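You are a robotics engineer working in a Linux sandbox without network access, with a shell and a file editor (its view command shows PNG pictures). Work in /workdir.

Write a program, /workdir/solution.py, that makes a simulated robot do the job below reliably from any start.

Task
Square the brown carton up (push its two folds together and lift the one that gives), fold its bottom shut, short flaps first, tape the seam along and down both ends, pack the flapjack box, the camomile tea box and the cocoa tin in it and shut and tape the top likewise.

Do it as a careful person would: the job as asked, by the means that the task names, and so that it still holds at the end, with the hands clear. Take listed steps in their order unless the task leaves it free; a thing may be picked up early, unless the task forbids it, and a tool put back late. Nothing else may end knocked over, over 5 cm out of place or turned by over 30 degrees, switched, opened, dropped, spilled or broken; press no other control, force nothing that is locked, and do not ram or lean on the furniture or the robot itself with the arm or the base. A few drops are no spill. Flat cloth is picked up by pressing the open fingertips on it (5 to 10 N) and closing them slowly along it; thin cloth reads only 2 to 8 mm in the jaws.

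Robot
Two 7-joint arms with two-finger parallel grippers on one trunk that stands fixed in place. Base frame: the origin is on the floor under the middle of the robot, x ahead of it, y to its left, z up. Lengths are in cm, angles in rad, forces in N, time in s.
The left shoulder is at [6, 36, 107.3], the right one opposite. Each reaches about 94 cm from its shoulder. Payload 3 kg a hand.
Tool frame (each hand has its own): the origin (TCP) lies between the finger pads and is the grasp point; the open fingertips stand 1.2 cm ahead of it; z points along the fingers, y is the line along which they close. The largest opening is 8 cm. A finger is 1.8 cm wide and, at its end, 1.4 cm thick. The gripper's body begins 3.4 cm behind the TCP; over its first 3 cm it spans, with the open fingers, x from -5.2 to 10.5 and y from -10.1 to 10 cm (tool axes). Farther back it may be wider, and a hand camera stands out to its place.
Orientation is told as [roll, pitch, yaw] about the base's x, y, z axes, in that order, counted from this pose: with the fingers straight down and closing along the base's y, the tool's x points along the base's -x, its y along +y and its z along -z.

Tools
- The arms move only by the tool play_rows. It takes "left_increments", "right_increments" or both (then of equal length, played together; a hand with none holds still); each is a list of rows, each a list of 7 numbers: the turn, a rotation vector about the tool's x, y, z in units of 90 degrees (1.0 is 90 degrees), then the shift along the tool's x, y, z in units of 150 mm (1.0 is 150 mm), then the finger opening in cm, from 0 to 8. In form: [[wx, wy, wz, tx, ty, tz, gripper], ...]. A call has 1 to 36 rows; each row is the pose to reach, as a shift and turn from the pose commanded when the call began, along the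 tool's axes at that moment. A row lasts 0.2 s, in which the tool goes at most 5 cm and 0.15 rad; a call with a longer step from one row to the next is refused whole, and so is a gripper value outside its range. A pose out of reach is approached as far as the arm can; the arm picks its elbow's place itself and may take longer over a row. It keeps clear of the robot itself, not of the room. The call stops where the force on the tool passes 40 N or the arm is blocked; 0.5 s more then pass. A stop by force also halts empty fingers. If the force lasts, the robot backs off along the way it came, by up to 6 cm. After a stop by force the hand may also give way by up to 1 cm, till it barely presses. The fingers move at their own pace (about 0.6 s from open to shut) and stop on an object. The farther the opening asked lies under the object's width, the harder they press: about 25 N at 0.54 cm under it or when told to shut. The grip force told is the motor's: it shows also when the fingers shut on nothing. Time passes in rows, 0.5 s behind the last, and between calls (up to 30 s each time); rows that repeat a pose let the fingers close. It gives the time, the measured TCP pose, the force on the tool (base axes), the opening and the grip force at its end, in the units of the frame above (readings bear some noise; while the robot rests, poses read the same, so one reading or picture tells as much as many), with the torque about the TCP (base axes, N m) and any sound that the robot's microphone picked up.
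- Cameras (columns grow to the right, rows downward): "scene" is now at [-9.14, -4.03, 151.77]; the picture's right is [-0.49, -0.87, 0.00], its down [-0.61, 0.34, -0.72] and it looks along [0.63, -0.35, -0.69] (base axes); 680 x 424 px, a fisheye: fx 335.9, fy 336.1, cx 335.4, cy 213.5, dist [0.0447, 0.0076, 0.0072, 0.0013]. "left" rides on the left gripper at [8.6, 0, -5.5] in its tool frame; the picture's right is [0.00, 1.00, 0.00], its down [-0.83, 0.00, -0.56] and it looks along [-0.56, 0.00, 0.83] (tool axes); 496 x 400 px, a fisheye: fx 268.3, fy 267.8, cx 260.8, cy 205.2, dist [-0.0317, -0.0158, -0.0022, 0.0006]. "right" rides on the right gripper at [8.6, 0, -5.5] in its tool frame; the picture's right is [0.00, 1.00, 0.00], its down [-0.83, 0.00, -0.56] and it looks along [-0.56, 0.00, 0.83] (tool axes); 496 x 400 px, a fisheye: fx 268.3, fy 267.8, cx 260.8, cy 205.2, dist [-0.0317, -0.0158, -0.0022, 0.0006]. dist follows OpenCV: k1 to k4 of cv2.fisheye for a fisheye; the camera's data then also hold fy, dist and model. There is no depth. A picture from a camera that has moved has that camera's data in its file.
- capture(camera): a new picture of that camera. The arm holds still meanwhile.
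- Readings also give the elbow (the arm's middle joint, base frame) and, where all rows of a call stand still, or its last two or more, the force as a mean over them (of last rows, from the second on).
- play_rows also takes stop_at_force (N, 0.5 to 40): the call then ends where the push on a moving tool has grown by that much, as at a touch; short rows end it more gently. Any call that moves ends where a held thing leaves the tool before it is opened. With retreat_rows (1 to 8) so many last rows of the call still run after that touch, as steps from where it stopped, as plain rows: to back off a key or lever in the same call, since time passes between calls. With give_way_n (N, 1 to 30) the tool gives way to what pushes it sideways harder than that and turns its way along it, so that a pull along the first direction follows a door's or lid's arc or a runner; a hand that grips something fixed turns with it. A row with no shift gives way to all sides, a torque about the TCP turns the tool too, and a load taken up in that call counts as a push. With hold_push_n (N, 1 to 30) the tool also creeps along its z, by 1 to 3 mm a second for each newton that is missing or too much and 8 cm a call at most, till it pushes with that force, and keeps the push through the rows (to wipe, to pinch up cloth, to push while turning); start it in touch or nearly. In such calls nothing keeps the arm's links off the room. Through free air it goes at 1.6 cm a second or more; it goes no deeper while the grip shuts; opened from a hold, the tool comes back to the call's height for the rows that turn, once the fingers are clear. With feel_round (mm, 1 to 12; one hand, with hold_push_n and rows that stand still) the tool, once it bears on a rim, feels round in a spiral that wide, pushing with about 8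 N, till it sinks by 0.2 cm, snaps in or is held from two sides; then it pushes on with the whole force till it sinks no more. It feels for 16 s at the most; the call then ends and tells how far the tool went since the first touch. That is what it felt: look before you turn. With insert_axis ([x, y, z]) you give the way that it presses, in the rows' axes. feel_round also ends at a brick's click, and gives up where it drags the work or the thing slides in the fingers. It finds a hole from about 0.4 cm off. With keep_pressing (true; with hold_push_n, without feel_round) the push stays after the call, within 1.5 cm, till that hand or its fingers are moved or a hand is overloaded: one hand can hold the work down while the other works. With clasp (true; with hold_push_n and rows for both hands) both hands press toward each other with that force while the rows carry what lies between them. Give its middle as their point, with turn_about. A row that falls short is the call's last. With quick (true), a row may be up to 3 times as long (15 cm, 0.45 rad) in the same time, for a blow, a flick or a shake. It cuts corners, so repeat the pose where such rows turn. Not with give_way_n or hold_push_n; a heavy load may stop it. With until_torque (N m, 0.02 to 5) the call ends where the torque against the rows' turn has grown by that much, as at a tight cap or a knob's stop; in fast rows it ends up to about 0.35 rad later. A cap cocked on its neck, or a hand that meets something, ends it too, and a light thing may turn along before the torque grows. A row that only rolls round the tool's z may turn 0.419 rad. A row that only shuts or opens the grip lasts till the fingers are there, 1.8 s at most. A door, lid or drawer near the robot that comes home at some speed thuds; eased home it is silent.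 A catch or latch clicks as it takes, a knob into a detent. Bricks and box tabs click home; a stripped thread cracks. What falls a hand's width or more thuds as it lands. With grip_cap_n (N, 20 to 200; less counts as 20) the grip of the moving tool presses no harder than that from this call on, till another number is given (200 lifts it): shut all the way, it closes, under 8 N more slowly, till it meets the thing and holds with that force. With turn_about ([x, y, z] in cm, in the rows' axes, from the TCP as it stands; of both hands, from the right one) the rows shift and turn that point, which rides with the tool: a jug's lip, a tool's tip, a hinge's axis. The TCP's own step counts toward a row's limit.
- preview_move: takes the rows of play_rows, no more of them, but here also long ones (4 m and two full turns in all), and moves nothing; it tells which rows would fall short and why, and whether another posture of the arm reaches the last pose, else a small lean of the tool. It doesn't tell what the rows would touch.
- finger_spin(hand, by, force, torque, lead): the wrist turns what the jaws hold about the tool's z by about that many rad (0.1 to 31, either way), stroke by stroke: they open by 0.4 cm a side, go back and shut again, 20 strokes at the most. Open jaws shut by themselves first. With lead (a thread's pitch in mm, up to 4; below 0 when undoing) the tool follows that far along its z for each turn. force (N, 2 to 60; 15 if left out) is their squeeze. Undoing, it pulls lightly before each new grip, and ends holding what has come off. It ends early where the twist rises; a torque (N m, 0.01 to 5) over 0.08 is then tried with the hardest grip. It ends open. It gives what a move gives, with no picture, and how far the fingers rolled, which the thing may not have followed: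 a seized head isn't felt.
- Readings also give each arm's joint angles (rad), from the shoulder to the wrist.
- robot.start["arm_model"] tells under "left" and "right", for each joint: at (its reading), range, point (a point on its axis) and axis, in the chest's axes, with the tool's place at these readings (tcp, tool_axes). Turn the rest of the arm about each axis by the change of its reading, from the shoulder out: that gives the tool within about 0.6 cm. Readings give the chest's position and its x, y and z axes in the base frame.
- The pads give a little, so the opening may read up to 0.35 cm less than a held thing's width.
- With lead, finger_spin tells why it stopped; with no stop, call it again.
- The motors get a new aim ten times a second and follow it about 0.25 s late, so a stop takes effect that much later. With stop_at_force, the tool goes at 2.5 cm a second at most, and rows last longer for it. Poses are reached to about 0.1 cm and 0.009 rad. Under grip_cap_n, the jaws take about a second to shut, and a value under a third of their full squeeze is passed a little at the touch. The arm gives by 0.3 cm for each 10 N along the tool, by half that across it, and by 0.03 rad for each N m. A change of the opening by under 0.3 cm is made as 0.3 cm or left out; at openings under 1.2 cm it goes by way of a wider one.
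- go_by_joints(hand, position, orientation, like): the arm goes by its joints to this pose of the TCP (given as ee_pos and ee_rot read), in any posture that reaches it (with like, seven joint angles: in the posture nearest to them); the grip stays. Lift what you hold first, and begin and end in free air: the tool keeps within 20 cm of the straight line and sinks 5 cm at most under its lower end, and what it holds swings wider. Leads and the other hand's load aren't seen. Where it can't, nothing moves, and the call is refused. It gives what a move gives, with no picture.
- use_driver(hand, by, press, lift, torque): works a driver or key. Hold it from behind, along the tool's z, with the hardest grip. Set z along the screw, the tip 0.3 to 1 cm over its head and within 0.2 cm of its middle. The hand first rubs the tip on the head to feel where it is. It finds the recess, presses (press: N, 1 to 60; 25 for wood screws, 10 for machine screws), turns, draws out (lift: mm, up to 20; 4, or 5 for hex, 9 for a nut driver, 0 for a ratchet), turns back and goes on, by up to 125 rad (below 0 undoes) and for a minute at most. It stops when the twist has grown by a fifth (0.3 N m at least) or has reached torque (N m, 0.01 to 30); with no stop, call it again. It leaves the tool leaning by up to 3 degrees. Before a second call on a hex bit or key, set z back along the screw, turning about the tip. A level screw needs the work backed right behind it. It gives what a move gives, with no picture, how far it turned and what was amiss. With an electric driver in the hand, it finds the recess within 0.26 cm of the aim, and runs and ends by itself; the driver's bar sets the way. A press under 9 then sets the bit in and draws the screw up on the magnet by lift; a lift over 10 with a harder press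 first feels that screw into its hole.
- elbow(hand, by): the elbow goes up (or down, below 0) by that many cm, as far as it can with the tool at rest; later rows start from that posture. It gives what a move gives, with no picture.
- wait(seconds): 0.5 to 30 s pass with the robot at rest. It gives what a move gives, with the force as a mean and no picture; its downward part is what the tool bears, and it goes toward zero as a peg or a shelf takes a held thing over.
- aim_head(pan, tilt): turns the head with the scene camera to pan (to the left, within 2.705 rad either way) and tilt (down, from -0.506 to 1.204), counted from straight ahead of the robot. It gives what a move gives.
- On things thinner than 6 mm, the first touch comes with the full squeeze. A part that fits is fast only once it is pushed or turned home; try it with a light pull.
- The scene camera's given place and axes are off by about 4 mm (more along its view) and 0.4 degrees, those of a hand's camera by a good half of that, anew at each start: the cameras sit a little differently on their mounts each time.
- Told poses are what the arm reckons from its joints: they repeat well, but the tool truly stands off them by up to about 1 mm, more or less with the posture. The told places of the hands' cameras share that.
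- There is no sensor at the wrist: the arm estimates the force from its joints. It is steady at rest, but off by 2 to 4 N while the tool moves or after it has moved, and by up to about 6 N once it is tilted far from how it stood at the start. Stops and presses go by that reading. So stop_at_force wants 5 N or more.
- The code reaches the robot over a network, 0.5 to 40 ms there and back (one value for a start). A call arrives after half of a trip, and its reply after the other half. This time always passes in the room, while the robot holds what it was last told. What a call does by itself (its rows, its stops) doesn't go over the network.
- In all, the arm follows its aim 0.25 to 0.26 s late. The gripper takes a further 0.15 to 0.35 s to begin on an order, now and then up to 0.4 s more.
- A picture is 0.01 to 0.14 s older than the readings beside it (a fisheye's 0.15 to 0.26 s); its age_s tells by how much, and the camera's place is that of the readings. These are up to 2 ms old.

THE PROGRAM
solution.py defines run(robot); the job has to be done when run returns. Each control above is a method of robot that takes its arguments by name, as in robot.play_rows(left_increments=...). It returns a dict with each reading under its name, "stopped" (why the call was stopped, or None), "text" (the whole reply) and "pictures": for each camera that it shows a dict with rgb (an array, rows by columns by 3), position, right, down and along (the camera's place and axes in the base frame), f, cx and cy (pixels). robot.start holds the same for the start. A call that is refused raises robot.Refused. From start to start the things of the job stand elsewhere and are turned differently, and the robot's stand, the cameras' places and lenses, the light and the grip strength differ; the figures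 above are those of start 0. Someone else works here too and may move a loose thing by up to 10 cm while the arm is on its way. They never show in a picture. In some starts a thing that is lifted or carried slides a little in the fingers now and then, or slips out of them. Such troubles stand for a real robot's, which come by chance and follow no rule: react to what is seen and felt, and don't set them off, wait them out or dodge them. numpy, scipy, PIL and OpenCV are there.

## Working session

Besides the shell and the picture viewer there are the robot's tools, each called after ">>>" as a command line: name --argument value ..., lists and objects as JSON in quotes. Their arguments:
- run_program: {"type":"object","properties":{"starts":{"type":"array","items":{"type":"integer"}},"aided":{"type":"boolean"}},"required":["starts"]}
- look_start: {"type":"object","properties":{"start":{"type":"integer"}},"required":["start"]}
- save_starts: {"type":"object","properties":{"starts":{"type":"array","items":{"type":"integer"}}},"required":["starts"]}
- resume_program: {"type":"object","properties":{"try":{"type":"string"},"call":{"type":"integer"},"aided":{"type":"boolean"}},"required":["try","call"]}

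Start 0 reads:
clock: 0.0
left_ee_pos: [58.07, 11.9, 108.21]
left_ee_rot: [0.0, 0.0, -0.002]
left_contact_force: [0.0, 0.0, 0.0]
left_torque: [0.0, 0.0, 0.0]
left_width: 8.0
left_grip_force: 0.2
left_joint angles: [0.356, 0.07, 0.079, 1.953, -0.007, 1.119, 0.436]
left_elbow: [15.48, 31.81, 138.19]
right_ee_pos: [46.44, -22.34, 101.86]
right_ee_rot: [0.0, 0.0, -0.002]
right_contact_force: [0.0, 0.0, 0.0]
right_torque: [0.0, 0.0, 0.0]
right_width: 8.0
right_grip_force: 0.1
right_joint angles: [0.187, -0.298, 0.138, 2.536, 0.051, 0.902, 0.286]
right_elbow: [4.3, -35.19, 139.89]
chest position: [-0.02, -0.0, 107.3]
chest axes: [[1.0, -0.0002, 0.0], [0.0002, 1.0, 0.0], [0.0, 0.0, 1.0]]
head pan, tilt: [-0.508, 0.768]
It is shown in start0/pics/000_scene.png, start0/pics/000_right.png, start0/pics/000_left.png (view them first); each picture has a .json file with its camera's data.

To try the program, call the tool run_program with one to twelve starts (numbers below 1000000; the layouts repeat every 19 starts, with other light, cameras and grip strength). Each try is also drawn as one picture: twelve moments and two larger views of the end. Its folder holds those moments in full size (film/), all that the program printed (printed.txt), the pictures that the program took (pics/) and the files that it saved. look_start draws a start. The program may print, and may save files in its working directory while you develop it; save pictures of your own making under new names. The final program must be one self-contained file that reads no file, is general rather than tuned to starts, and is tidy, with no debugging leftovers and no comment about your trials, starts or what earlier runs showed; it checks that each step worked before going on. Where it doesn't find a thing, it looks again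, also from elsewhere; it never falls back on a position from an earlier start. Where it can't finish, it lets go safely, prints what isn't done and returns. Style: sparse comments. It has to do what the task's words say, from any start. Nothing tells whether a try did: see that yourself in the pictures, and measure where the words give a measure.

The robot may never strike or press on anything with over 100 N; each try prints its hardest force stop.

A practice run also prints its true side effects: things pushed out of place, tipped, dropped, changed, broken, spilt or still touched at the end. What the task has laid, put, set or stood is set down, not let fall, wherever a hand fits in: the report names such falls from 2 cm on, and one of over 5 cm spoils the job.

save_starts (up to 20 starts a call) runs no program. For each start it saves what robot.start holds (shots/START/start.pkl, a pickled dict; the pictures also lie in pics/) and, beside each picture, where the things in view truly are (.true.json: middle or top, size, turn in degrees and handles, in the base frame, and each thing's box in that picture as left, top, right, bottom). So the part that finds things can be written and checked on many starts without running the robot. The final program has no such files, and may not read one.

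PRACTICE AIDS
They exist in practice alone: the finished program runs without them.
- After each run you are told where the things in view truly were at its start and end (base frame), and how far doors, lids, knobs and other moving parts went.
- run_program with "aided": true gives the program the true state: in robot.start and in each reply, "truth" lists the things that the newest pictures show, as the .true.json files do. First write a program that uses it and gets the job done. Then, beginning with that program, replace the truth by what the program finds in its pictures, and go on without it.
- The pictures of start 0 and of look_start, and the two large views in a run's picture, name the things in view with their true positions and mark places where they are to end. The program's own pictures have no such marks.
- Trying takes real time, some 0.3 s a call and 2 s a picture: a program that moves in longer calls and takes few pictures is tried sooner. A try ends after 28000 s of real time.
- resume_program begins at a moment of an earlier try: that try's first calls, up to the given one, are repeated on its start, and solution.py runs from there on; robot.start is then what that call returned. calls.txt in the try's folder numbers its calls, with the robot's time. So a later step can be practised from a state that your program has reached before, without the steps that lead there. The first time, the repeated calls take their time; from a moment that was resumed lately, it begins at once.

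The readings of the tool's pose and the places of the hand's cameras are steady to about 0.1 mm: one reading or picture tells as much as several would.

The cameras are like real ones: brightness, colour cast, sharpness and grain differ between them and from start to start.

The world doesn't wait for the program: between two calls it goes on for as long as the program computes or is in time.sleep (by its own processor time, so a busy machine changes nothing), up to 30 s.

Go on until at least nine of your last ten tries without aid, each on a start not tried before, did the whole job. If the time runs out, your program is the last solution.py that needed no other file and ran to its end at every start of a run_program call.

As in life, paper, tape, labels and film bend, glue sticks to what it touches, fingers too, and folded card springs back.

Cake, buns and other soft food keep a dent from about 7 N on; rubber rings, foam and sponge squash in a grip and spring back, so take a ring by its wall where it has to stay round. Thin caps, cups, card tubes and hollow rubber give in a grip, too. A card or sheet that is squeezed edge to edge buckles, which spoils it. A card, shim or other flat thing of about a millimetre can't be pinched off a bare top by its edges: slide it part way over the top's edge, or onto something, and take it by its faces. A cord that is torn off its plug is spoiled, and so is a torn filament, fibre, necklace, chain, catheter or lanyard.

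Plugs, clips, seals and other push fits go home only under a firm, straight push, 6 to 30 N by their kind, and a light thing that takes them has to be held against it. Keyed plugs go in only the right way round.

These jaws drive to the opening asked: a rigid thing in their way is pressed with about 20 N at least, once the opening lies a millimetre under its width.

```bash
cd /workdir; ls -laR . | head -50; cat start0/pics/*.json; nproc; free -g; python3 -c "import cv2, scipy, numpy; print(cv2.__version__, scipy.__version__, numpy.__version__)"
```

```text
.:
total 16
drwxr-xr-x  4 agent agent 4096 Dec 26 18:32 .
drwxr-xr-x 22 root  root  4096 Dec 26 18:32 ..
drwxr-xr-x  2 agent agent 4096 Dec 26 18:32 pics
drwxr-xr-x  3 agent agent 4096 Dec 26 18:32 start0

./pics:
total 8
drwxr-xr-x 2 agent agent 4096 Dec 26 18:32 .
drwxr-xr-x 4 agent agent 4096 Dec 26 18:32 ..

./start0:
total 12
drwxr-xr-x 3 agent agent 4096 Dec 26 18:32 .
drwxr-xr-x 4 agent agent 4096 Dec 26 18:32 ..
drwxr-xr-x 2 agent agent 4096 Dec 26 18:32 pics

./start0/pics:
total 928
drwxr-xr-x 2 agent agent   4096 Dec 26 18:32 .
drwxr-xr-x 3 agent agent   4096 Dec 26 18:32 ..
-rw-r--r-- 1 agent agent    266 Jan  1  1970 000_left.json
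-rw-r--r-- 1 agent agent 272682 Jan  1  1970 000_left.png
-rw-r--r-- 1 agent agent    274 Jan  1  1970 000_right.json
-rw-r--r-- 1 agent agent 262015 Jan  1  1970 000_right.png
-rw-r--r-- 1 agent agent    271 Jan  1  1970 000_scene.json
-rw-r--r-- 1 agent agent 389567 Jan  1  1970 000_scene.png
{"position": [49.5, 11.93, 113.66], "right": [0.0024, 1.0, 0.0], "down": [0.8264, -0.0021, 0.563], "along": [0.563, -0.0013, -0.8265], "f": 268.3, "cx": 260.8, "cy": 205.2, "fy": 267.8, "dist": [-0.0317, -0.0158, -0.0022, 0.0006], "model": "fisheye", "age_s": 0.247}{"position": [37.77, -22.36, 107.33], "right": [0.0021, 1.0, -0.0005], "down": [0.8265, -0.0015, 0.5629], "along": [0.5629, -0.0016, -0.8265], "f": 268.3, "cx": 260.8, "cy": 205.2, "fy": 267.8, "dist": [-0.0317, -0.0158, -0.0022, 0.0006], "model": "fisheye", "age_s": 0.209}{"position": [-9.14, -4.03, 151.77], "right": [-0.4859, -0.874, 0.0], "down": [-0.6071, 0.3375, -0.7194], "along": [0.6287, -0.3495, -0.6946], "f": 335.9, "cx": 335.4, "cy": 213.5, "fy": 336.1, "dist": [0.0447, 0.0076, 0.0072, 0.0013], "model": "fisheye", "age_s": 0.255}2
               total        used        free      shared  buff/cache   available
Mem:               3           0           3           0           0           3
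Swap:              0           0           0
4.12.0 1.16.1 2.3.5
```

View /workdir/start0/pics/000_scene.png

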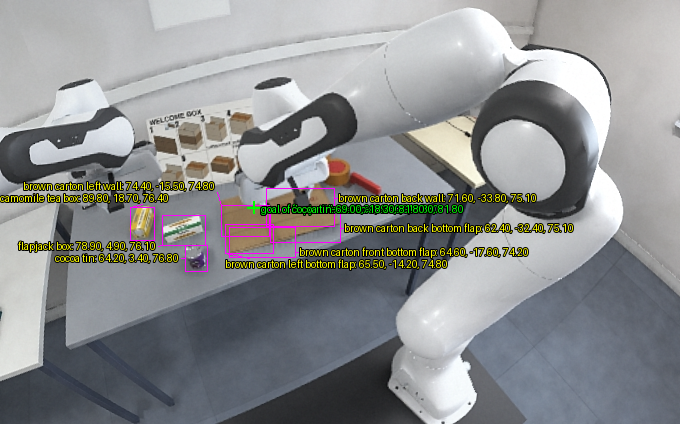

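View /workdir/start0/pics/000_right.png

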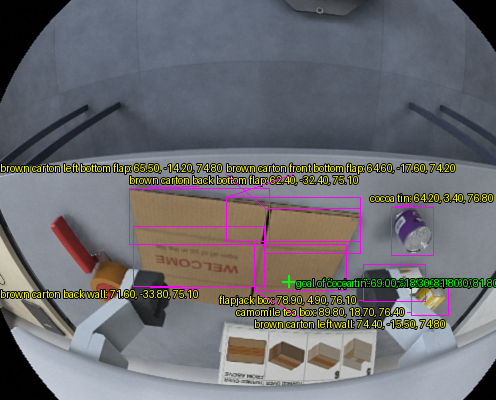

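View /workdir/start0/pics/000_left.png

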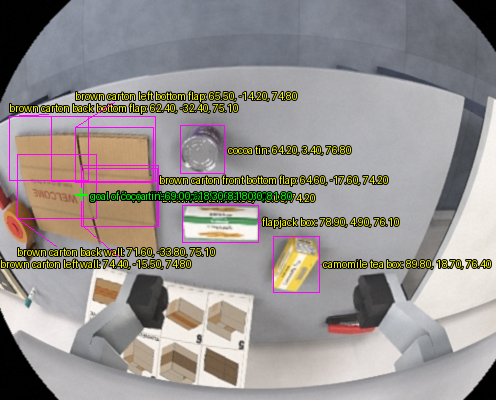

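>>> save_starts --starts '[0,1,2,3,4,5,6,7,8,9,10,11,12,13,14,15,16,17,18]'

```text
shots/0: start.pkl, pics/000_scene.true.json, pics/000_right.true.json, pics/000_left.true.json
shots/1: start.pkl, pics/000_scene.true.json, pics/000_right.true.json, pics/000_left.true.json
shots/2: start.pkl, pics/000_scene.true.json, pics/000_right.true.json, pics/000_left.true.json
shots/3: start.pkl, pics/000_scene.true.json, pics/000_right.true.json, pics/000_left.true.json
shots/4: start.pkl, pics/000_scene.true.json, pics/000_right.true.json, pics/000_left.true.json
shots/5: start.pkl, pics/000_scene.true.json, pics/000_right.true.json, pics/000_left.true.json
shots/6: start.pkl, pics/000_scene.true.json, pics/000_right.true.json, pics/000_left.true.json
shots/7: start.pkl, pics/000_scene.true.json, pics/000_right.true.json, pics/000_left.true.json
shots/8: start.pkl, pics/000_scene.true.json, pics/000_right.true.json, pics/000_left.true.json
shots/9: start.pkl, pics/000_scene.true.json, pics/000_right.true.json, pics/000_left.true.json
shots/10: start.pkl, pics/000_scene.true.json, pics/000_right.true.json, pics/000_left.true.json
shots/11: start.pkl, pics/000_scene.true.json, pics/000_right.true.json, pics/000_left.true.json
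shots/12: start.pkl, pics/000_scene.true.json, pics/000_right.true.json, pics/000_left.true.json
shots/13: start.pkl, pics/000_scene.true.json, pics/000_right.true.json, pics/000_left.true.json
shots/14: start.pkl, pics/000_scene.true.json, pics/000_right.true.json, pics/000_left.true.json
shots/15: start.pkl, pics/000_scene.true.json, pics/000_right.true.json, pics/000_left.true.json
shots/16: start.pkl, pics/000_scene.true.json, pics/000_right.true.json, pics/000_left.true.json
shots/17: start.pkl, pics/000_scene.true.json, pics/000_right.true.json, pics/000_left.true.json
shots/18: start.pkl, pics/000_scene.true.json, pics/000_right.true.json, pics/000_left.true.json
```

```bash
cd /workdir; ls shots/0 shots/0/pics; python3 -c "
import json
for c in ['scene','right','left']:
    d=json.load(open(f'shots/0/pics/000_{c}.true.json'))
    print(c)
    print(json.dumps(d)[:6000])
"
python3 -c "
import pickle
d=pickle.load(open('shots/0/start.pkl','rb'))
for k,v in d.items():
    if k=='pictures': 
        for c,p in v.items(): print(c,{a:(b if a!='rgb' else b.shape) for a,b in p.items()})
    else: print(k,':',v)
"
```

```text
shots/0:
pics
start.pkl

shots/0/pics:
000_left.json
000_left.png
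000_left.true.json
000_right.json
000_right.png
000_right.true.json
000_scene.json
000_scene.png
000_scene.true.json
scene
{"time_s": 0.0, "things": [{"name": "brown carton", "centre": [73.9, -19.0, 74.2], "size": [22.0, 11.1, 0.4], "yaw": -99.0, "tilt": 0, "foot_top_z": [74.0, 74.3]}, {"name": "flapjack box", "centre": [78.9, 4.9, 76.1], "size": [13.0, 4.6, 4.2], "yaw": 88.0, "tilt": 0, "foot_top_z": [74.0, 78.2], "box": [162, 215, 205, 245]}, {"name": "brown carton inside", "top": [69.0, -18.3, 81.8], "size": [20.8, 13.8], "yaw": -99.0}, {"name": "camomile tea box", "centre": [89.8, 18.7, 76.4], "size": [11.0, 5.2, 4.8], "yaw": 162.0, "tilt": 0, "foot_top_z": [74.0, 78.8], "box": [130, 207, 154, 240]}, {"name": "cocoa tin", "centre": [64.2, 3.4, 76.8], "size": [5.4, 5.4, 5.6], "yaw": -133.0, "tilt": 0, "foot_top_z": [74.0, 79.6], "box": [185, 245, 207, 271]}, {"name": "brown carton back bottom flap", "centre": [62.4, -32.4, 75.1], "handles": [[58.9, -35.5, 75.1]], "moves": "turns", "axis": [-0.15, -0.99, 0.0], "pivot": [66.1, -33.0, 75.1], "now": 0.0, "shut_open": [90.0, 0.0], "box": [270, 209, 340, 242]}, {"name": "brown carton front bottom flap", "centre": [64.6, -17.6, 74.2], "handles": [[62.2, -13.6, 74.2]], "moves": "turns", "axis": [0.15, 0.99, 0.0], "pivot": [68.4, -18.2, 74.2], "now": 0.0, "shut_open": [90.0, 0.0], "box": [229, 227, 295, 257]}, {"name": "brown carton left bottom flap", "centre": [65.5, -14.2, 74.8], "handles": [[62.2, -16.1, 74.9]], "moves": "turns", "axis": [-0.15, -0.99, 0.03], "pivot": [69.3, -14.8, 74.8], "now": 0.0, "shut_open": [90.0, 0.0], "box": [225, 224, 273, 253]}, {"name": "brown carton back wall", "centre": [71.6, -33.8, 75.1], "moves": "turns", "axis": [-0.99, 0.15, 0.0], "pivot": [70.0, -44.7, 74.9], "now": 178.0, "shut_open": [90.0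, 0.0], "box": [266, 188, 334, 226]}, {"name": "brown carton left wall", "centre": [74.4, -15.5, 74.8], "moves": "turns", "axis": [-0.99, 0.15, 0.0], "pivot": [73.3, -22.9, 74.9], "now": 2.0, "shut_open": [90.0, 0.0], "box": [221, 205, 269, 236]}]}
right
{"time_s": 0.0, "things": [{"name": "brown carton", "centre": [73.9, -19.0, 74.2], "size": [22.0, 11.1, 0.4], "yaw": -99.0, "tilt": 0, "foot_top_z": [74.0, 74.3]}, {"name": "flapjack box", "centre": [78.9, 4.9, 76.1], "size": [13.0, 4.6, 4.2], "yaw": 88.0, "tilt": 0, "foot_top_z": [74.0, 78.2], "box": [363, 264, 425, 301]}, {"name": "brown carton inside", "top": [69.0, -18.3, 81.8], "size": [20.8, 13.8], "yaw": -99.0}, {"name": "camomile tea box", "centre": [89.8, 18.7, 76.4], "size": [11.0, 5.2, 4.8], "yaw": 162.0, "tilt": 0, "foot_top_z": [74.0, 78.8], "box": [411, 279, 448, 315]}, {"name": "cocoa tin", "centre": [64.2, 3.4, 76.8], "size": [5.4, 5.4, 5.6], "yaw": -133.0, "tilt": 0, "foot_top_z": [74.0, 79.6], "box": [391, 207, 433, 255]}, {"name": "brown carton back bottom flap", "centre": [62.4, -32.4, 75.1], "handles": [[58.9, -35.5, 75.1]], "moves": "turns", "axis": [-0.15, -0.99, 0.0], "pivot": [66.1, -33.0, 75.1], "now": 0.0, "shut_open": [90.0, 0.0], "box": [129, 188, 269, 244]}, {"name": "brown carton front bottom flap", "centre": [64.6, -17.6, 74.2], "handles": [[62.2, -13.6, 74.2]], "moves": "turns", "axis": [0.15, 0.99, 0.0], "pivot": [68.4, -18.2, 74.2], "now": 0.0, "shut_open": [90.0, 0.0], "box": [226, 197, 360, 241]}, {"name": "brown carton left bottom flap", "centre": [65.5, -14.2, 74.8], "handles": [[62.2, -16.1, 74.9]], "moves": "turns", "axis": [-0.15, -0.99, 0.03], "pivot": [69.3, -14.8, 74.8], "now": 0.0, "shut_open": [90.0, 0.0], "box": [265, 208, 360, 253]}, {"name": "brown carton back wall", "centre":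 [71.6, -33.8, 75.1], "moves": "turns", "axis": [-0.99, 0.15, 0.0], "pivot": [70.0, -44.7, 74.9], "now": 178.0, "shut_open": [90.0, 0.0], "box": [133, 226, 264, 286]}, {"name": "brown carton left wall", "centre": [74.4, -15.5, 74.8], "moves": "turns", "axis": [-0.99, 0.15, 0.0], "pivot": [73.3, -22.9, 74.9], "now": 2.0, "shut_open": [90.0, 0.0], "box": [254, 244, 346, 290]}]}
left
{"time_s": 0.0, "things": [{"name": "brown carton", "centre": [73.9, -19.0, 74.2], "size": [22.0, 11.1, 0.4], "yaw": -99.0, "tilt": 0, "foot_top_z": [74.0, 74.3], "box": [81, 165, 158, 226]}, {"name": "flapjack box", "centre": [78.9, 4.9, 76.1], "size": [13.0, 4.6, 4.2], "yaw": 88.0, "tilt": 0, "foot_top_z": [74.0, 78.2], "box": [182, 205, 258, 242]}, {"name": "brown carton inside", "top": [69.0, -18.3, 81.8], "size": [20.8, 13.8], "yaw": -99.0}, {"name": "camomile tea box", "centre": [89.8, 18.7, 76.4], "size": [11.0, 5.2, 4.8], "yaw": 162.0, "tilt": 0, "foot_top_z": [74.0, 78.8], "box": [273, 236, 319, 292]}, {"name": "cocoa tin", "centre": [64.2, 3.4, 76.8], "size": [5.4, 5.4, 5.6], "yaw": -133.0, "tilt": 0, "foot_top_z": [74.0, 79.6], "box": [180, 125, 224, 173]}, {"name": "brown carton back bottom flap", "centre": [62.4, -32.4, 75.1], "handles": [[58.9, -35.5, 75.1]], "moves": "turns", "axis": [-0.15, -0.99, 0.0], "pivot": [66.1, -33.0, 75.1], "now": 0.0, "shut_open": [90.0, 0.0], "box": [9, 116, 88, 180]}, {"name": "brown carton front bottom flap", "centre": [64.6, -17.6, 74.2], "handles": [[62.2, -13.6, 74.2]], "moves": "turns", "axis": [0.15, 0.99, 0.0], "pivot": [68.4, -18.2, 74.2], "now": 0.0, "shut_open": [90.0, 0.0], "box": [51, 116, 155, 181]}, {"name": "brown carton left bottom flap", "centre": [65.5, -14.2, 74.8], "handles": [[62.2, -16.1, 74.9]], "moves": "turns", "axis": [-0.15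, -0.99, 0.03], "pivot": [69.3, -14.8, 74.8], "now": 0.0, "shut_open": [90.0, 0.0], "box": [75, 127, 153, 182]}, {"name": "brown carton back wall", "centre": [71.6, -33.8, 75.1], "moves": "turns", "axis": [-0.99, 0.15, 0.0], "pivot": [70.0, -44.7, 74.9], "now": 178.0, "shut_open": [90.0, 0.0], "box": [17, 154, 96, 218]}, {"name": "brown carton left wall", "centre": [74.4, -15.5, 74.8], "moves": "turns", "axis": [-0.99, 0.15, 0.0], "pivot": [73.3, -22.9, 74.9], "now": 2.0, "shut_open": [90.0, 0.0], "box": [83, 168, 157, 226]}]}
stopped : None
text : clock: 0.0
left_ee_pos: [58.07, 11.9, 108.21]
left_ee_rot: [0.0, 0.0, -0.002]
left_contact_force: [0.0, 0.0, 0.0]
left_torque: [0.0, 0.0, 0.0]
left_width: 8.0
left_grip_force: 0.2
left_joint angles: [0.356, 0.07, 0.079, 1.953, -0.007, 1.119, 0.436]
left_elbow: [15.48, 31.81, 138.19]
right_ee_pos: [46.44, -22.34, 101.86]
right_ee_rot: [0.0, 0.0, -0.002]
right_contact_force: [0.0, 0.0, 0.0]
right_torque: [0.0, 0.0, 0.0]
right_width: 8.0
right_grip_force: 0.1
right_joint angles: [0.187, -0.298, 0.138, 2.536, 0.051, 0.902, 0.286]
right_elbow: [4.3, -35.19, 139.89]
chest position: [-0.02, -0.0, 107.3]
chest axes: [[1.0, -0.0002, 0.0], [0.0002, 1.0, 0.0], [0.0, 0.0, 1.0]]
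head pan, tilt: [-0.508, 0.768]
clock : 0.0
left_ee_pos : [58.07, 11.9, 108.21]
left_ee_rot : [0.0, 0.0, -0.002]
left_contact_force : [0.0, 0.0, 0.0]
left_torque : [0.0, 0.0, 0.0]
left_width : 8.0
left_grip_force : 0.2
left_joint angles : [0.356, 0.07, 0.079, 1.953, -0.007, 1.119, 0.436]
left_elbow : [15.48, 31.81, 138.19]
right_ee_pos : [46.44, -22.34, 101.86]
right_ee_rot : [0.0, 0.0, -0.002]
right_contact_force : [0.0, 0.0, 0.0]
right_torque : [0.0, 0.0, 0.0]
right_width : 8.0
right_grip_force : 0.1
right_joint angles : [0.187, -0.298, 0.138, 2.536, 0.051, 0.902, 0.286]
right_elbow : [4.3, -35.19, 139.89]
chest position : [-0.02, -0.0, 107.3]
chest axes : [[1.0, -0.0002, 0.0], [0.0002, 1.0, 0.0], [0.0, 0.0, 1.0]]
head pan, tilt : [-0.508, 0.768]
scene {'position': array([ -9.14,  -4.03, 151.77]), 'right': array([-0.4859, -0.874 ,  0.    ]), 'down': array([-0.6071,  0.3375, -0.7194]), 'along': array([ 0.6287, -0.3495, -0.6946]), 'f': 335.9, 'cx': 335.4, 'cy': 213.5, 'fy': 336.1, 'dist': array([0.0447, 0.0076, 0.0072, 0.0013]), 'model': 'fisheye', 'age_s': 0.255, 'rgb': (424, 680, 3)}
right {'position': array([ 37.77, -22.36, 107.33]), 'right': array([ 2.1e-03,  1.0e+00, -5.0e-04]), 'down': array([ 0.8265, -0.0015,  0.5629]), 'along': array([ 0.5629, -0.0016, -0.8265]), 'f': 268.3, 'cx': 260.8, 'cy': 205.2, 'fy': 267.8, 'dist': array([-0.0317, -0.0158, -0.0022,  0.0006]), 'model': 'fisheye', 'age_s': 0.209, 'rgb': (400, 496, 3)}
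left {'position': array([ 49.5 ,  11.93, 113.66]), 'right': array([0.0024, 1.    , 0.    ]), 'down': array([ 0.8264, -0.0021,  0.563 ]), 'along': array([ 0.563 , -0.0013, -0.8265]), 'f': 268.3, 'cx': 260.8, 'cy': 205.2, 'fy': 267.8, 'dist': array([-0.0317, -0.0158, -0.0022,  0.0006]), 'model': 'fisheye', 'age_s': 0.247, 'rgb': (400, 496, 3)}
arm_model : {'left': {'at': [0.3557, 0.07016, 0.07924, 1.95267, -0.00611, 1.11945, 0.43581], 'range': [[-2.86234, 2.86234], [-1.72788, 1.72788], [-2.86234, 2.86234], [0.10472, 3.03687], [-2.86234, 2.86234], [-0.57596, 3.12414], [-3.64774, 2.07694]], 'point': [[6.0, 36.0, 0.0], [6.0, 36.0, 0.0], [8.07, 35.23, 31.52], [15.54, 31.76, 30.95], [50.12, 15.64, 21.61], [50.12, 15.64, 21.61], [58.08, 11.92, 10.9]], 'axis': [[0.0, 0.0, -1.0], [0.3482, 0.9374, 0.0], [-0.0657, 0.0244, -0.9975], [0.4212, 0.907, -0.0056], [-0.815, 0.3812, 0.4365], [0.4237, 0.9058, 0.0], [0.0004, -0.0002, 1.0]], 'slides': [False, False, False, False, False, False, False], 'tcp': [58.08, 11.92, 0.9], 'tool_axes': [[-1.0, 0.0017, 0.0004], [0.0017, 1.0, 0.0002], [-0.0004, 0.0002, -1.0]]}, 'right': {'at': [0.18605, -0.2988, 0.13771, 2.53649, 0.05131, 0.90234, 0.28693], 'range': [[-2.86234, 2.86234], [-1.72788, 1.72788], [-2.86234, 2.86234], [0.10472, 3.03687], [-2.86234, 2.86234], [-0.57596, 3.12414], [-3.64774, 2.07694]], 'point': [[6.0, -36.0, 0.0], [6.0, -36.0, 0.0], [-3.14, -37.72, 30.2], [4.32, -35.16, 32.61], [38.01, -24.82, 15.26], [38.01, -24.82, 15.26], [46.45, -22.34, 4.55]], 'axis': [[0.0, 0.0, 1.0], [-0.185, 0.9827, 0.0], [-0.2893, -0.0544, 0.9557], [-0.3122, 0.9491, -0.0404], [0.7527, 0.2212, -0.6201], [-0.2821, 0.9594, -0.0002], [-0.0004, -0.0004, -1.0]], 'slides': [False, False, False, False, False, False, False], 'tcp': [46.44, -22.35, -5.45], 'tool_axes':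 [[-1.0, 0.0009, 0.0004], [0.0009, 1.0, -0.0004], [-0.0004, -0.0004, -1.0]]}}
```

```bash
cd /workdir; python3 -c "
import json,pickle
for s in range(19):
    T={}
    for c in ['scene','right','left']:
        d=json.load(open(f'shots/{s}/pics/000_{c}.true.json'))
        for t in d['things']: T[t['name']]=t
    st=pickle.load(open(f'shots/{s}/start.pkl','rb'))
    print('---',s,st['left_ee_pos'],st['right_ee_pos'],st['chest position'],st['head pan, tilt'])
    for n,t in T.items():
        if 'flap' in n and 'jack' not in n: continue
        print('  ',n,{k:v for k,v in t.items() if k in('centre','top','size','yaw','pivot','now')})
" | head -150
python3 -c "
from PIL import Image
for c in ['scene','right']:
  ims=[Image.open(f'shots/{s}/pics/000_{c}.png') for s in range(19)]
  w,h=ims[0].size
  for k in range(2):
    M=Image.new('RGB',(w*3,h*3))
    for i in range(9):
        M.paste(ims[1+k*9+i],((i%3)*w,(i//3)*h))
    M.save(f'/tmp/m_{c}{k}.png')
"
```

```text
--- 0 [58.07, 11.9, 108.21] [46.44, -22.34, 101.86] [-0.02, -0.0, 107.3] [-0.508, 0.768]
   brown carton {'centre': [73.9, -19.0, 74.2], 'size': [22.0, 11.1, 0.4], 'yaw': -99.0}
   flapjack box {'centre': [78.9, 4.9, 76.1], 'size': [13.0, 4.6, 4.2], 'yaw': 88.0}
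   brown carton inside {'top': [69.0, -18.3, 81.8], 'size': [20.8, 13.8], 'yaw': -99.0}
   camomile tea box {'centre': [89.8, 18.7, 76.4], 'size': [11.0, 5.2, 4.8], 'yaw': 162.0}
   cocoa tin {'centre': [64.2, 3.4, 76.8], 'size': [5.4, 5.4, 5.6], 'yaw': -133.0}
   brown carton back wall {'centre': [71.6, -33.8, 75.1], 'pivot': [70.0, -44.7, 74.9], 'now': 178.0}
   brown carton left wall {'centre': [74.4, -15.5, 74.8], 'pivot': [73.3, -22.9, 74.9], 'now': 2.0}
--- 1 [66.62, 16.03, 107.2] [55.53, -35.79, 104.86] [0.01, 0.0, 107.3] [-0.426, 0.77]
   brown carton {'centre': [66.6, -15.1, 74.2], 'size': [22.0, 11.1, 0.4], 'yaw': -87.0}
   flapjack box {'centre': [71.8, 6.3, 76.1], 'size': [13.0, 4.6, 4.2], 'yaw': 152.0}
   brown carton inside {'top': [61.7, -15.3, 81.8], 'size': [20.8, 13.8], 'yaw': -87.0}
   camomile tea box {'centre': [86.4, 13.5, 76.4], 'size': [11.0, 5.2, 4.8], 'yaw': -152.0}
   cocoa tin {'centre': [60.6, 16.3, 76.8], 'size': [5.4, 5.4, 5.6], 'yaw': 78.0}
   brown carton back wall {'centre': [67.5, -30.0, 75.1], 'pivot': [68.1, -41.0, 74.9], 'now': 178.0}
   brown carton left wall {'centre': [66.4, -11.5, 74.8], 'pivot': [66.9, -19.0, 74.9], 'now': 2.0}
   red tape gun {'centre': [81.9, -57.9, 76.9], 'size': [30.7, 12.5, 5.8], 'yaw': 28.0}
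--- 2 [41.81, 57.78, 108.22] [49.9, -37.28, 106.12] [0.0, -0.02, 107.29] [-0.342, 0.353]
   brown carton {'centre': [68.2, -26.1, 74.2], 'size': [22.0, 11.1, 0.4], 'yaw': -61.0}
   flapjack box {'centre': [71.5, -3.9, 76.1], 'size': [13.0, 4.6, 4.2], 'yaw': -164.0}
   brown carton inside {'top': [63.8, -28.5, 81.8], 'size': [20.8, 13.8], 'yaw': -61.0}
   camomile tea box {'centre': [80.5, 12.3, 76.4], 'size': [11.0, 5.2, 4.8], 'yaw': -65.0}
   cocoa tin {'centre': [67.8, 16.7, 76.8], 'size': [5.4, 5.4, 5.6], 'yaw': 122.0}
   brown carton left wall {'centre': [66.4, -23.1, 74.8], 'pivot': [70.1, -29.6, 74.9], 'now': 2.0}
   brown carton back wall {'centre': [75.5, -39.2, 75.1], 'pivot': [80.9, -48.8, 74.9], 'now': 178.0}
--- 3 [48.26, 4.95, 100.51] [46.54, -36.26, 105.16] [-0.0, -0.01, 107.29] [0.019, 0.89]
   brown carton {'centre': [72.8, -25.9, 74.2], 'size': [22.0, 11.1, 0.4], 'yaw': -74.0}
   flapjack box {'centre': [68.9, 16.9, 76.1], 'size': [13.0, 4.6, 4.2], 'yaw': 23.0}
   brown carton inside {'top': [68.1, -27.3, 81.8], 'size': [20.8, 13.8], 'yaw': -74.0}
   camomile tea box {'centre': [71.8, -5.4, 76.4], 'size': [11.0, 5.2, 4.8], 'yaw': 74.0}
   cocoa tin {'centre': [60.9, -2.8, 76.8], 'size': [5.4, 5.4, 5.6], 'yaw': -109.0}
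   brown carton left wall {'centre': [71.9, -22.5, 74.8], 'pivot': [73.9, -29.7, 74.9], 'now': 2.0}
   brown carton back wall {'centre': [77.0, -40.3, 75.1], 'pivot': [80.1, -50.8, 74.9], 'now': 178.0}
--- 4 [51.14, 13.34, 106.35] [45.03, -33.55, 99.97] [-0.0, 0.01, 107.29] [-0.143, 0.874]
   brown carton {'centre': [70.1, -21.3, 74.2], 'size': [22.0, 11.1, 0.4], 'yaw': -75.0}
   flapjack box {'centre': [58.6, 4.1, 76.1], 'size': [13.0, 4.6, 4.2], 'yaw': 122.0}
   brown carton inside {'top': [65.3, -22.6, 81.8], 'size': [20.8, 13.8], 'yaw': -75.0}
   camomile tea box {'centre': [78.7, 17.1, 76.4], 'size': [11.0, 5.2, 4.8], 'yaw': 166.0}
   cocoa tin {'centre': [69.6, 1.6, 76.8], 'size': [5.4, 5.4, 5.6], 'yaw': 38.0}
   brown carton left wall {'centre': [69.2, -17.9, 74.8], 'pivot': [71.2, -25.2, 74.9], 'now': 2.0}
   brown carton back wall {'centre': [74.0, -35.8, 75.1], 'pivot': [76.8, -46.4, 74.9], 'now': 178.0}
--- 5 [66.41, 21.96, 106.94] [48.91, -27.85, 103.38] [0.01, -0.0, 107.31] [-0.407, 0.686]
   brown carton {'centre': [62.4, -8.4, 74.2], 'size': [22.0, 11.1, 0.4], 'yaw': -82.0}
   flapjack box {'centre': [80.8, 0.2, 76.1], 'size': [13.0, 4.6, 4.2], 'yaw': 94.0}
   brown carton inside {'top': [57.5, -9.1, 81.8], 'size': [20.8, 13.8], 'yaw': -82.0}
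   camomile tea box {'centre': [78.5, 18.8, 76.4], 'size': [11.0, 5.2, 4.8], 'yaw': -139.0}
   cocoa tin {'centre': [55.6, 9.0, 76.8], 'size': [5.4, 5.4, 5.6], 'yaw': 161.0}
   brown carton back wall {'centre': [64.6, -23.2, 75.1], 'pivot': [66.2, -34.1, 74.9], 'now': 178.0}
   brown carton left wall {'centre': [61.9, -4.9, 74.8], 'pivot': [63.0, -12.3, 74.9], 'now': 2.0}
--- 6 [55.56, 23.26, 102.71] [62.68, -21.92, 108.54] [0.0, -0.01, 107.3] [0.026, 0.681]
   flapjack box {'centre': [79.0, 13.9, 76.1], 'size': [13.0, 4.6, 4.2], 'yaw': -83.0}
   brown carton inside {'top': [70.6, -10.2, 81.8], 'size': [20.8, 13.8], 'yaw': -122.0}
   camomile tea box {'centre': [92.0, 15.0, 76.4], 'size': [11.0, 5.2, 4.8], 'yaw': -123.0}
   cocoa tin {'centre': [60.7, 12.8, 76.8], 'size': [5.4, 5.4, 5.6], 'yaw': 177.0}
   brown carton back wall {'centre': [66.8, -25.5, 75.1], 'pivot': [60.9, -34.8, 74.9], 'now': 178.0}
   brown carton left wall {'centre': [76.6, -9.9, 74.8], 'pivot': [72.6, -16.2, 74.9], 'now': 2.0}
--- 7 [54.13, 14.8, 109.0] [49.05, -24.47, 102.15] [0.01, 0.0, 107.28] [-0.086, 0.656]
   flapjack box {'centre': [62.6, 9.3, 76.1], 'size': [13.0, 4.6, 4.2], 'yaw': 64.0}
   brown carton inside {'top': [69.1, -18.2, 81.8], 'size': [20.8, 13.8], 'yaw': -111.0}
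   camomile tea box {'centre': [77.1, 1.4, 76.4], 'size': [11.0, 5.2, 4.8], 'yaw': 166.0}
   cocoa tin {'centre': [51.3, 10.5, 76.8], 'size': [5.4, 5.4, 5.6], 'yaw': 155.0}
   brown carton back wall {'centre': [68.3, -33.9, 75.1], 'pivot': [64.3, -44.2, 74.9], 'now': 178.0}
   brown carton left wall {'centre': [75.0, -16.7, 74.8], 'pivot': [72.3, -23.7, 74.9], 'now': 2.0}
--- 8 [49.55, 16.27, 100.59] [48.51, -24.71, 107.35] [0.01, 0.0, 107.31] [0.093, 0.962]
   brown carton {'centre': [62.4, -13.0, 74.2], 'size': [22.0, 11.1, 0.4], 'yaw': -86.0}
   flapjack box {'centre': [73.8, 20.5, 76.1], 'size': [13.0, 4.6, 4.2], 'yaw': -177.0}
   brown carton inside {'top': [57.5, -13.4, 81.8], 'size': [20.8, 13.8], 'yaw': -86.0}
   camomile tea box {'centre': [82.0, 0.7, 76.4], 'size': [11.0, 5.2, 4.8], 'yaw': 142.0}
   cocoa tin {'centre': [67.7, 6.4, 76.8], 'size': [5.4, 5.4, 5.6], 'yaw': -36.0}
   brown carton back wall {'centre': [63.4, -28.0, 75.1], 'pivot': [64.1, -39.0, 74.9], 'now': 178.0}
   brown carton left wall {'centre': [62.2, -9.5, 74.8], 'pivot': [62.7, -17.0, 74.9], 'now': 2.0}
--- 9 [50.31, 21.5, 98.72] [60.76, -32.26, 101.73] [0.0, 0.02, 107.3] [-0.463, 0.826]
   brown carton {'centre': [62.1, -14.0, 74.2], 'size': [22.0, 11.1, 0.4], 'yaw': -63.0}
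   flapjack box {'centre': [66.4, 19.0, 76.1], 'size': [13.0, 4.6, 4.2], 'yaw': -92.0}
   brown carton inside {'top': [57.7, -16.2, 81.8], 'size': [20.8, 13.8], 'yaw': -63.0}
   camomile tea box {'centre': [84.0, 7.3, 76.4], 'size': [11.0, 5.2, 4.8], 'yaw': -19.0}
   cocoa tin {'centre': [60.7, 6.6, 76.8], 'size': [5.4, 5.4, 5.6], 'yaw': -69.0}
   brown carton back wall {'centre': [68.9, -27.3, 75.1], 'pivot': [73.9, -37.1, 74.9], 'now': 178.0}
   brown carton left wall {'centre': [60.5, -10.8, 74.8], 'pivot': [63.9, -17.5, 74.9], 'now': 2.0}
   red tape gun {'centre': [81.3, -53.6, 76.9], 'size': [30.7, 12.5, 5.8], 'yaw': 1.0}
--- 10 [59.25, 20.5, 104.15] [59.15, -28.65, 103.67] [-0.0, -0.0, 107.32] [-0.065, 0.606]
   brown carton {'centre': [65.6, -16.6, 74.2], 'size': [22.0, 11.1, 0.4], 'yaw': -49.0}
   flapjack box {'centre': [65.9, 16.4, 76.1], 'size': [13.0, 4.6, 4.2], 'yaw': -119.0}
   brown carton inside {'top': [61.9, -19.8, 81.8], 'size': [20.8, 13.8], 'yaw': -49.0}
   camomile tea box {'centre': [84.3, 19.2, 76.4], 'size': [11.0, 5.2, 4.8], 'yaw': 94.0}
   cocoa tin {'centre': [54.3, 3.8, 76.8], 'size': [5.4, 5.4, 5.6], 'yaw': -53.0}
   brown carton left wall {'centre': [63.3, -13.9, 74.8], 'pivot': [68.2, -19.6, 74.9], 'now': 2.0}
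   brown carton back wall {'centre': [75.4, -28.0, 75.1], 'pivot': [82.6, -36.3, 74.9], 'now': 178.0}
   red tape gun {'centre': [70.5, -53.4, 76.9], 'size': [30.7, 12.5, 5.8], 'yaw': 2.0}
--- 11 [64.24, 15.62, 102.61] [52.63, -28.96, 102.08] [0.02, 0.0, 107.31] [0.346, 1.107]
   brown carton {'centre': [71.4, -21.0, 74.2], 'size': [22.0, 11.1, 0.4], 'yaw': -87.0}
   flapjack box {'centre': [63.8, 0.1, 76.1], 'size': [13.0, 4.6, 4.2], 'yaw': 18.0}
   brown carton inside {'top': [66.5, -21.3, 81.8], 'size': [20.8, 13.8], 'yaw': -87.0}
   camomile tea box {'centre': [66.4, 20.3, 76.4], 'size': [11.0, 5.2, 4.8], 'yaw': -8.0}
   cocoa tin {'centre': [81.1, -2.2, 76.8], 'size': [5.4, 5.4, 5.6], 'yaw': 77.0}
   brown carton back wall {'centre': [72.1, -36.0, 75.1], 'pivot': [72.7, -47.0, 74.9], 'now': 178.0}
   brown carton left wall {'centre': [71.3, -17.5, 74.8], 'pivot': [71.6, -25.0, 74.9], 'now': 2.0}
--- 12 [50.54, 14.91, 106.16] [51.85, -36.47, 107.95] [-0.02, -0.02, 107.31] [-0.021, 0.665]
   brown carton {'centre': [70.3, -23.4, 74.2], 'size': [22.0, 11.1, 0.4], 'yaw': -65.0}
   flapjack box {'centre': [79.1, 17.5, 76.1], 'size': [13.0, 4.6, 4.2], 'yaw': 79.0}
   brown carton inside {'top': [65.8, -25.5, 81.8], 'size': [20.8, 13.8], 'yaw': -65.0}
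   camomile tea box {'centre': [83.0, -2.9, 76.4], 'size': [11.0, 5.2, 4.8], 'yaw': 4.0}
   cocoa tin {'centre': [60.0, 7.1, 76.8], 'size': [5.4, 5.4, 5.6], 'yaw': 84.0}
   brown carton left wall {'centre': [68.8, -20.3, 74.8], 'pivot': [72.0, -27.0, 74.9], 'now': 2.0}
   brown carton back wall {'centre': [76.6, -37.0, 75.1], 'pivot': [81.3, -47.0, 74.9], 'now': 178.0}
--- 13 [64.97, 11.47, 106.92] [45.94, -31.74, 106.95] [0.01, -0.01, 107.31] [-0.63, 0.686]
   brown carton {'centre': [69.9, -29.0, 74.2], 'size': [22.0, 11.1, 0.4], 'yaw': -114.0}
   flapjack box {'centre': [72.1, 4.7, 76.1], 'size': [13.0, 4.6, 4.2], 'yaw': 23.0}
   brown carton inside {'top': [65.4, -27.0, 81.8], 'size': [20.8, 13.8], 'yaw': -114.0}
   camomile tea box {'centre': [86.3, -1.0, 76.4], 'size': [11.0, 5.2, 4.8], 'yaw': 114.0}
   cocoa tin {'centre': [59.4, -2.5, 76.8], 'size': [5.4, 5.4, 5.6], 'yaw': 23.0}
   brown carton back wall {'centre': [63.9, -42.7, 75.1], 'pivot': [59.5, -52.8, 74.9], 'now': 178.0}
   brown carton left wall {'centre': [71.3, -25.8, 74.8], 'pivot': [68.3, -32.7, 74.9], 'now': 2.0}
--- 14 [51.26, 9.4, 108.61] [47.72, -35.05, 99.77] [0.0, 0.01, 107.3] [-0.201, 0.735]
   brown carton {'centre': [58.9, -23.8, 74.2], 'size': [22.0, 11.1, 0.4], 'yaw': -91.0}
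   flapjack box {'centre': [71.9, 21.9, 76.1], 'size': [13.0, 4.6, 4.2], 'yaw': 86.0}
   brown carton inside {'top': [54.0, -23.7, 81.8], 'size': [20.8, 13.8], 'yaw': -91.0}
   camomile tea box {'centre': [74.1, 4.0, 76.4], 'size': [11.0, 5.2, 4.8], 'yaw': -5.0}
   cocoa tin {'centre': [60.5, -6.9, 76.8], 'size': [5.4, 5.4, 5.6], 'yaw': -68.0}
   brown carton back wall {'centre': [58.6, -38.8, 75.1], 'pivot': [58.4, -49.8, 74.9], 'now': 178.0}
   brown carton left wall {'centre': [59.0, -20.3, 74.8], 'pivot': [58.8, -27.8, 74.9], 'now': 2.0}
--- 15 [59.4, 4.22, 99.72] [49.49, -31.22, 108.19] [-0.01, 0.0, 107.29] [0.061, 0.684]
   brown carton {'centre': [66.1, -29.8, 74.2], 'size': [22.0, 11.1, 0.4], 'yaw': -98.0}
   flapjack box {'centre': [69.5, -5.8, 76.1], 'size': [13.0, 4.6, 4.2], 'yaw': 68.0}
   brown carton inside {'top': [61.2, -29.1, 81.8], 'size': [20.8, 13.8], 'yaw': -98.0}
   camomile tea box {'centre': [83.6, 8.1, 76.4], 'size': [11.0, 5.2, 4.8], 'yaw': 13.0}
   cocoa tin {'centre': [71.1, 6.5, 76.8], 'size': [5.4, 5.4, 5.6], 'yaw': -6.0}
   brown carton left wall {'centre': [66.6, -26.3, 74.8], 'pivot': [65.5, -33.7, 74.9], 'now': 2.0}
   brown carton back wall {'centre': [64.0, -44.6, 75.1], 'pivot': [62.4, -55.5, 74.9], 'now': 178.0}
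--- 16 [48.18, 5.68, 102.94] [52.65, -37.71, 100.75] [-0.0, 0.01, 107.29] [0.072, 0.716]
   brown carton {'centre': [69.0, -30.2, 74.2], 'size': [22.0, 11.1, 0.4], 'yaw': -85.0}
   flapjack box {'centre': [69.4, -3.5, 76.1], 'size': [13.0, 4.6, 4.2], 'yaw': 75.0}
   brown carton inside {'top': [64.0, -30.7, 81.8], 'size': [20.8, 13.8], 'yaw': -85.0}
   camomile tea box {'centre': [69.4, 13.3, 76.4], 'size': [11.0, 5.2, 4.8], 'yaw': -134.0}
   cocoa tin {'centre': [53.3, -3.2, 76.8], 'size': [5.4, 5.4, 5.6], 'yaw': 31.0}
   brown carton back wall {'centre': [70.4, -45.1, 75.1], 'pivot': [71.4, -56.1, 74.9], 'now': 178.0}
   brown carton left wall {'centre': [68.6, -26.7, 74.8], 'pivot': [69.3, -34.2, 74.9], 'now': 2.0}
--- 17 [64.7, 12.19, 105.2] [49.82, -34.17, 100.56] [0.01, 0.03, 107.31] [0.054, 0.677]
   flapjack box {'centre': [59.2, 14.5, 76.1], 'size': [13.0, 4.6, 4.2], 'yaw': -151.0}
   brown carton inside {'top': [72.8, -17.6, 81.8], 'size': [20.8, 13.8], 'yaw': -132.0}
   camomile tea box {'centre': [76.8, 4.7, 76.4], 'size': [11.0, 5.2, 4.8], 'yaw': 124.0}
   cocoa tin {'centre': [56.4, -13.4, 76.8], 'size': [5.4, 5.4, 5.6], 'yaw': -89.0}
   brown carton back wall {'centre': [66.5, -32.1, 75.1], 'pivot': [59.2, -40.3, 74.9], 'now': 178.0}
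   brown carton left wall {'centre': [78.8, -18.2, 74.8], 'pivot': [73.8, -23.8, 74.9], 'now': 2.0}
   red tape gun {'centre': [70.2, -63.0, 76.9], 'size': [30.7, 12.5, 5.8], 'yaw': -15.0}
--- 18 [56.95, 11.97, 107.6] [50.98, -40.41, 101.03] [0.01, 0.03, 107.3] [-0.36, 0.902]
   brown carton {'centre': [64.1, -24.8, 74.2], 'size': [22.0, 11.1, 0.4], 'yaw': -67.0}
   flapjack box {'centre': [66.6, 19.5, 76.1], 'size': [13.0, 4.6, 4.2], 'yaw': 26.0}
   brown carton inside {'top': [59.6, -26.7, 81.8], 'size': [20.8, 13.8], 'yaw': -67.0}
   camomile tea box {'centre': [82.1, 7.9, 76.4], 'size': [11.0, 5.2, 4.8], 'yaw': -139.0}
```

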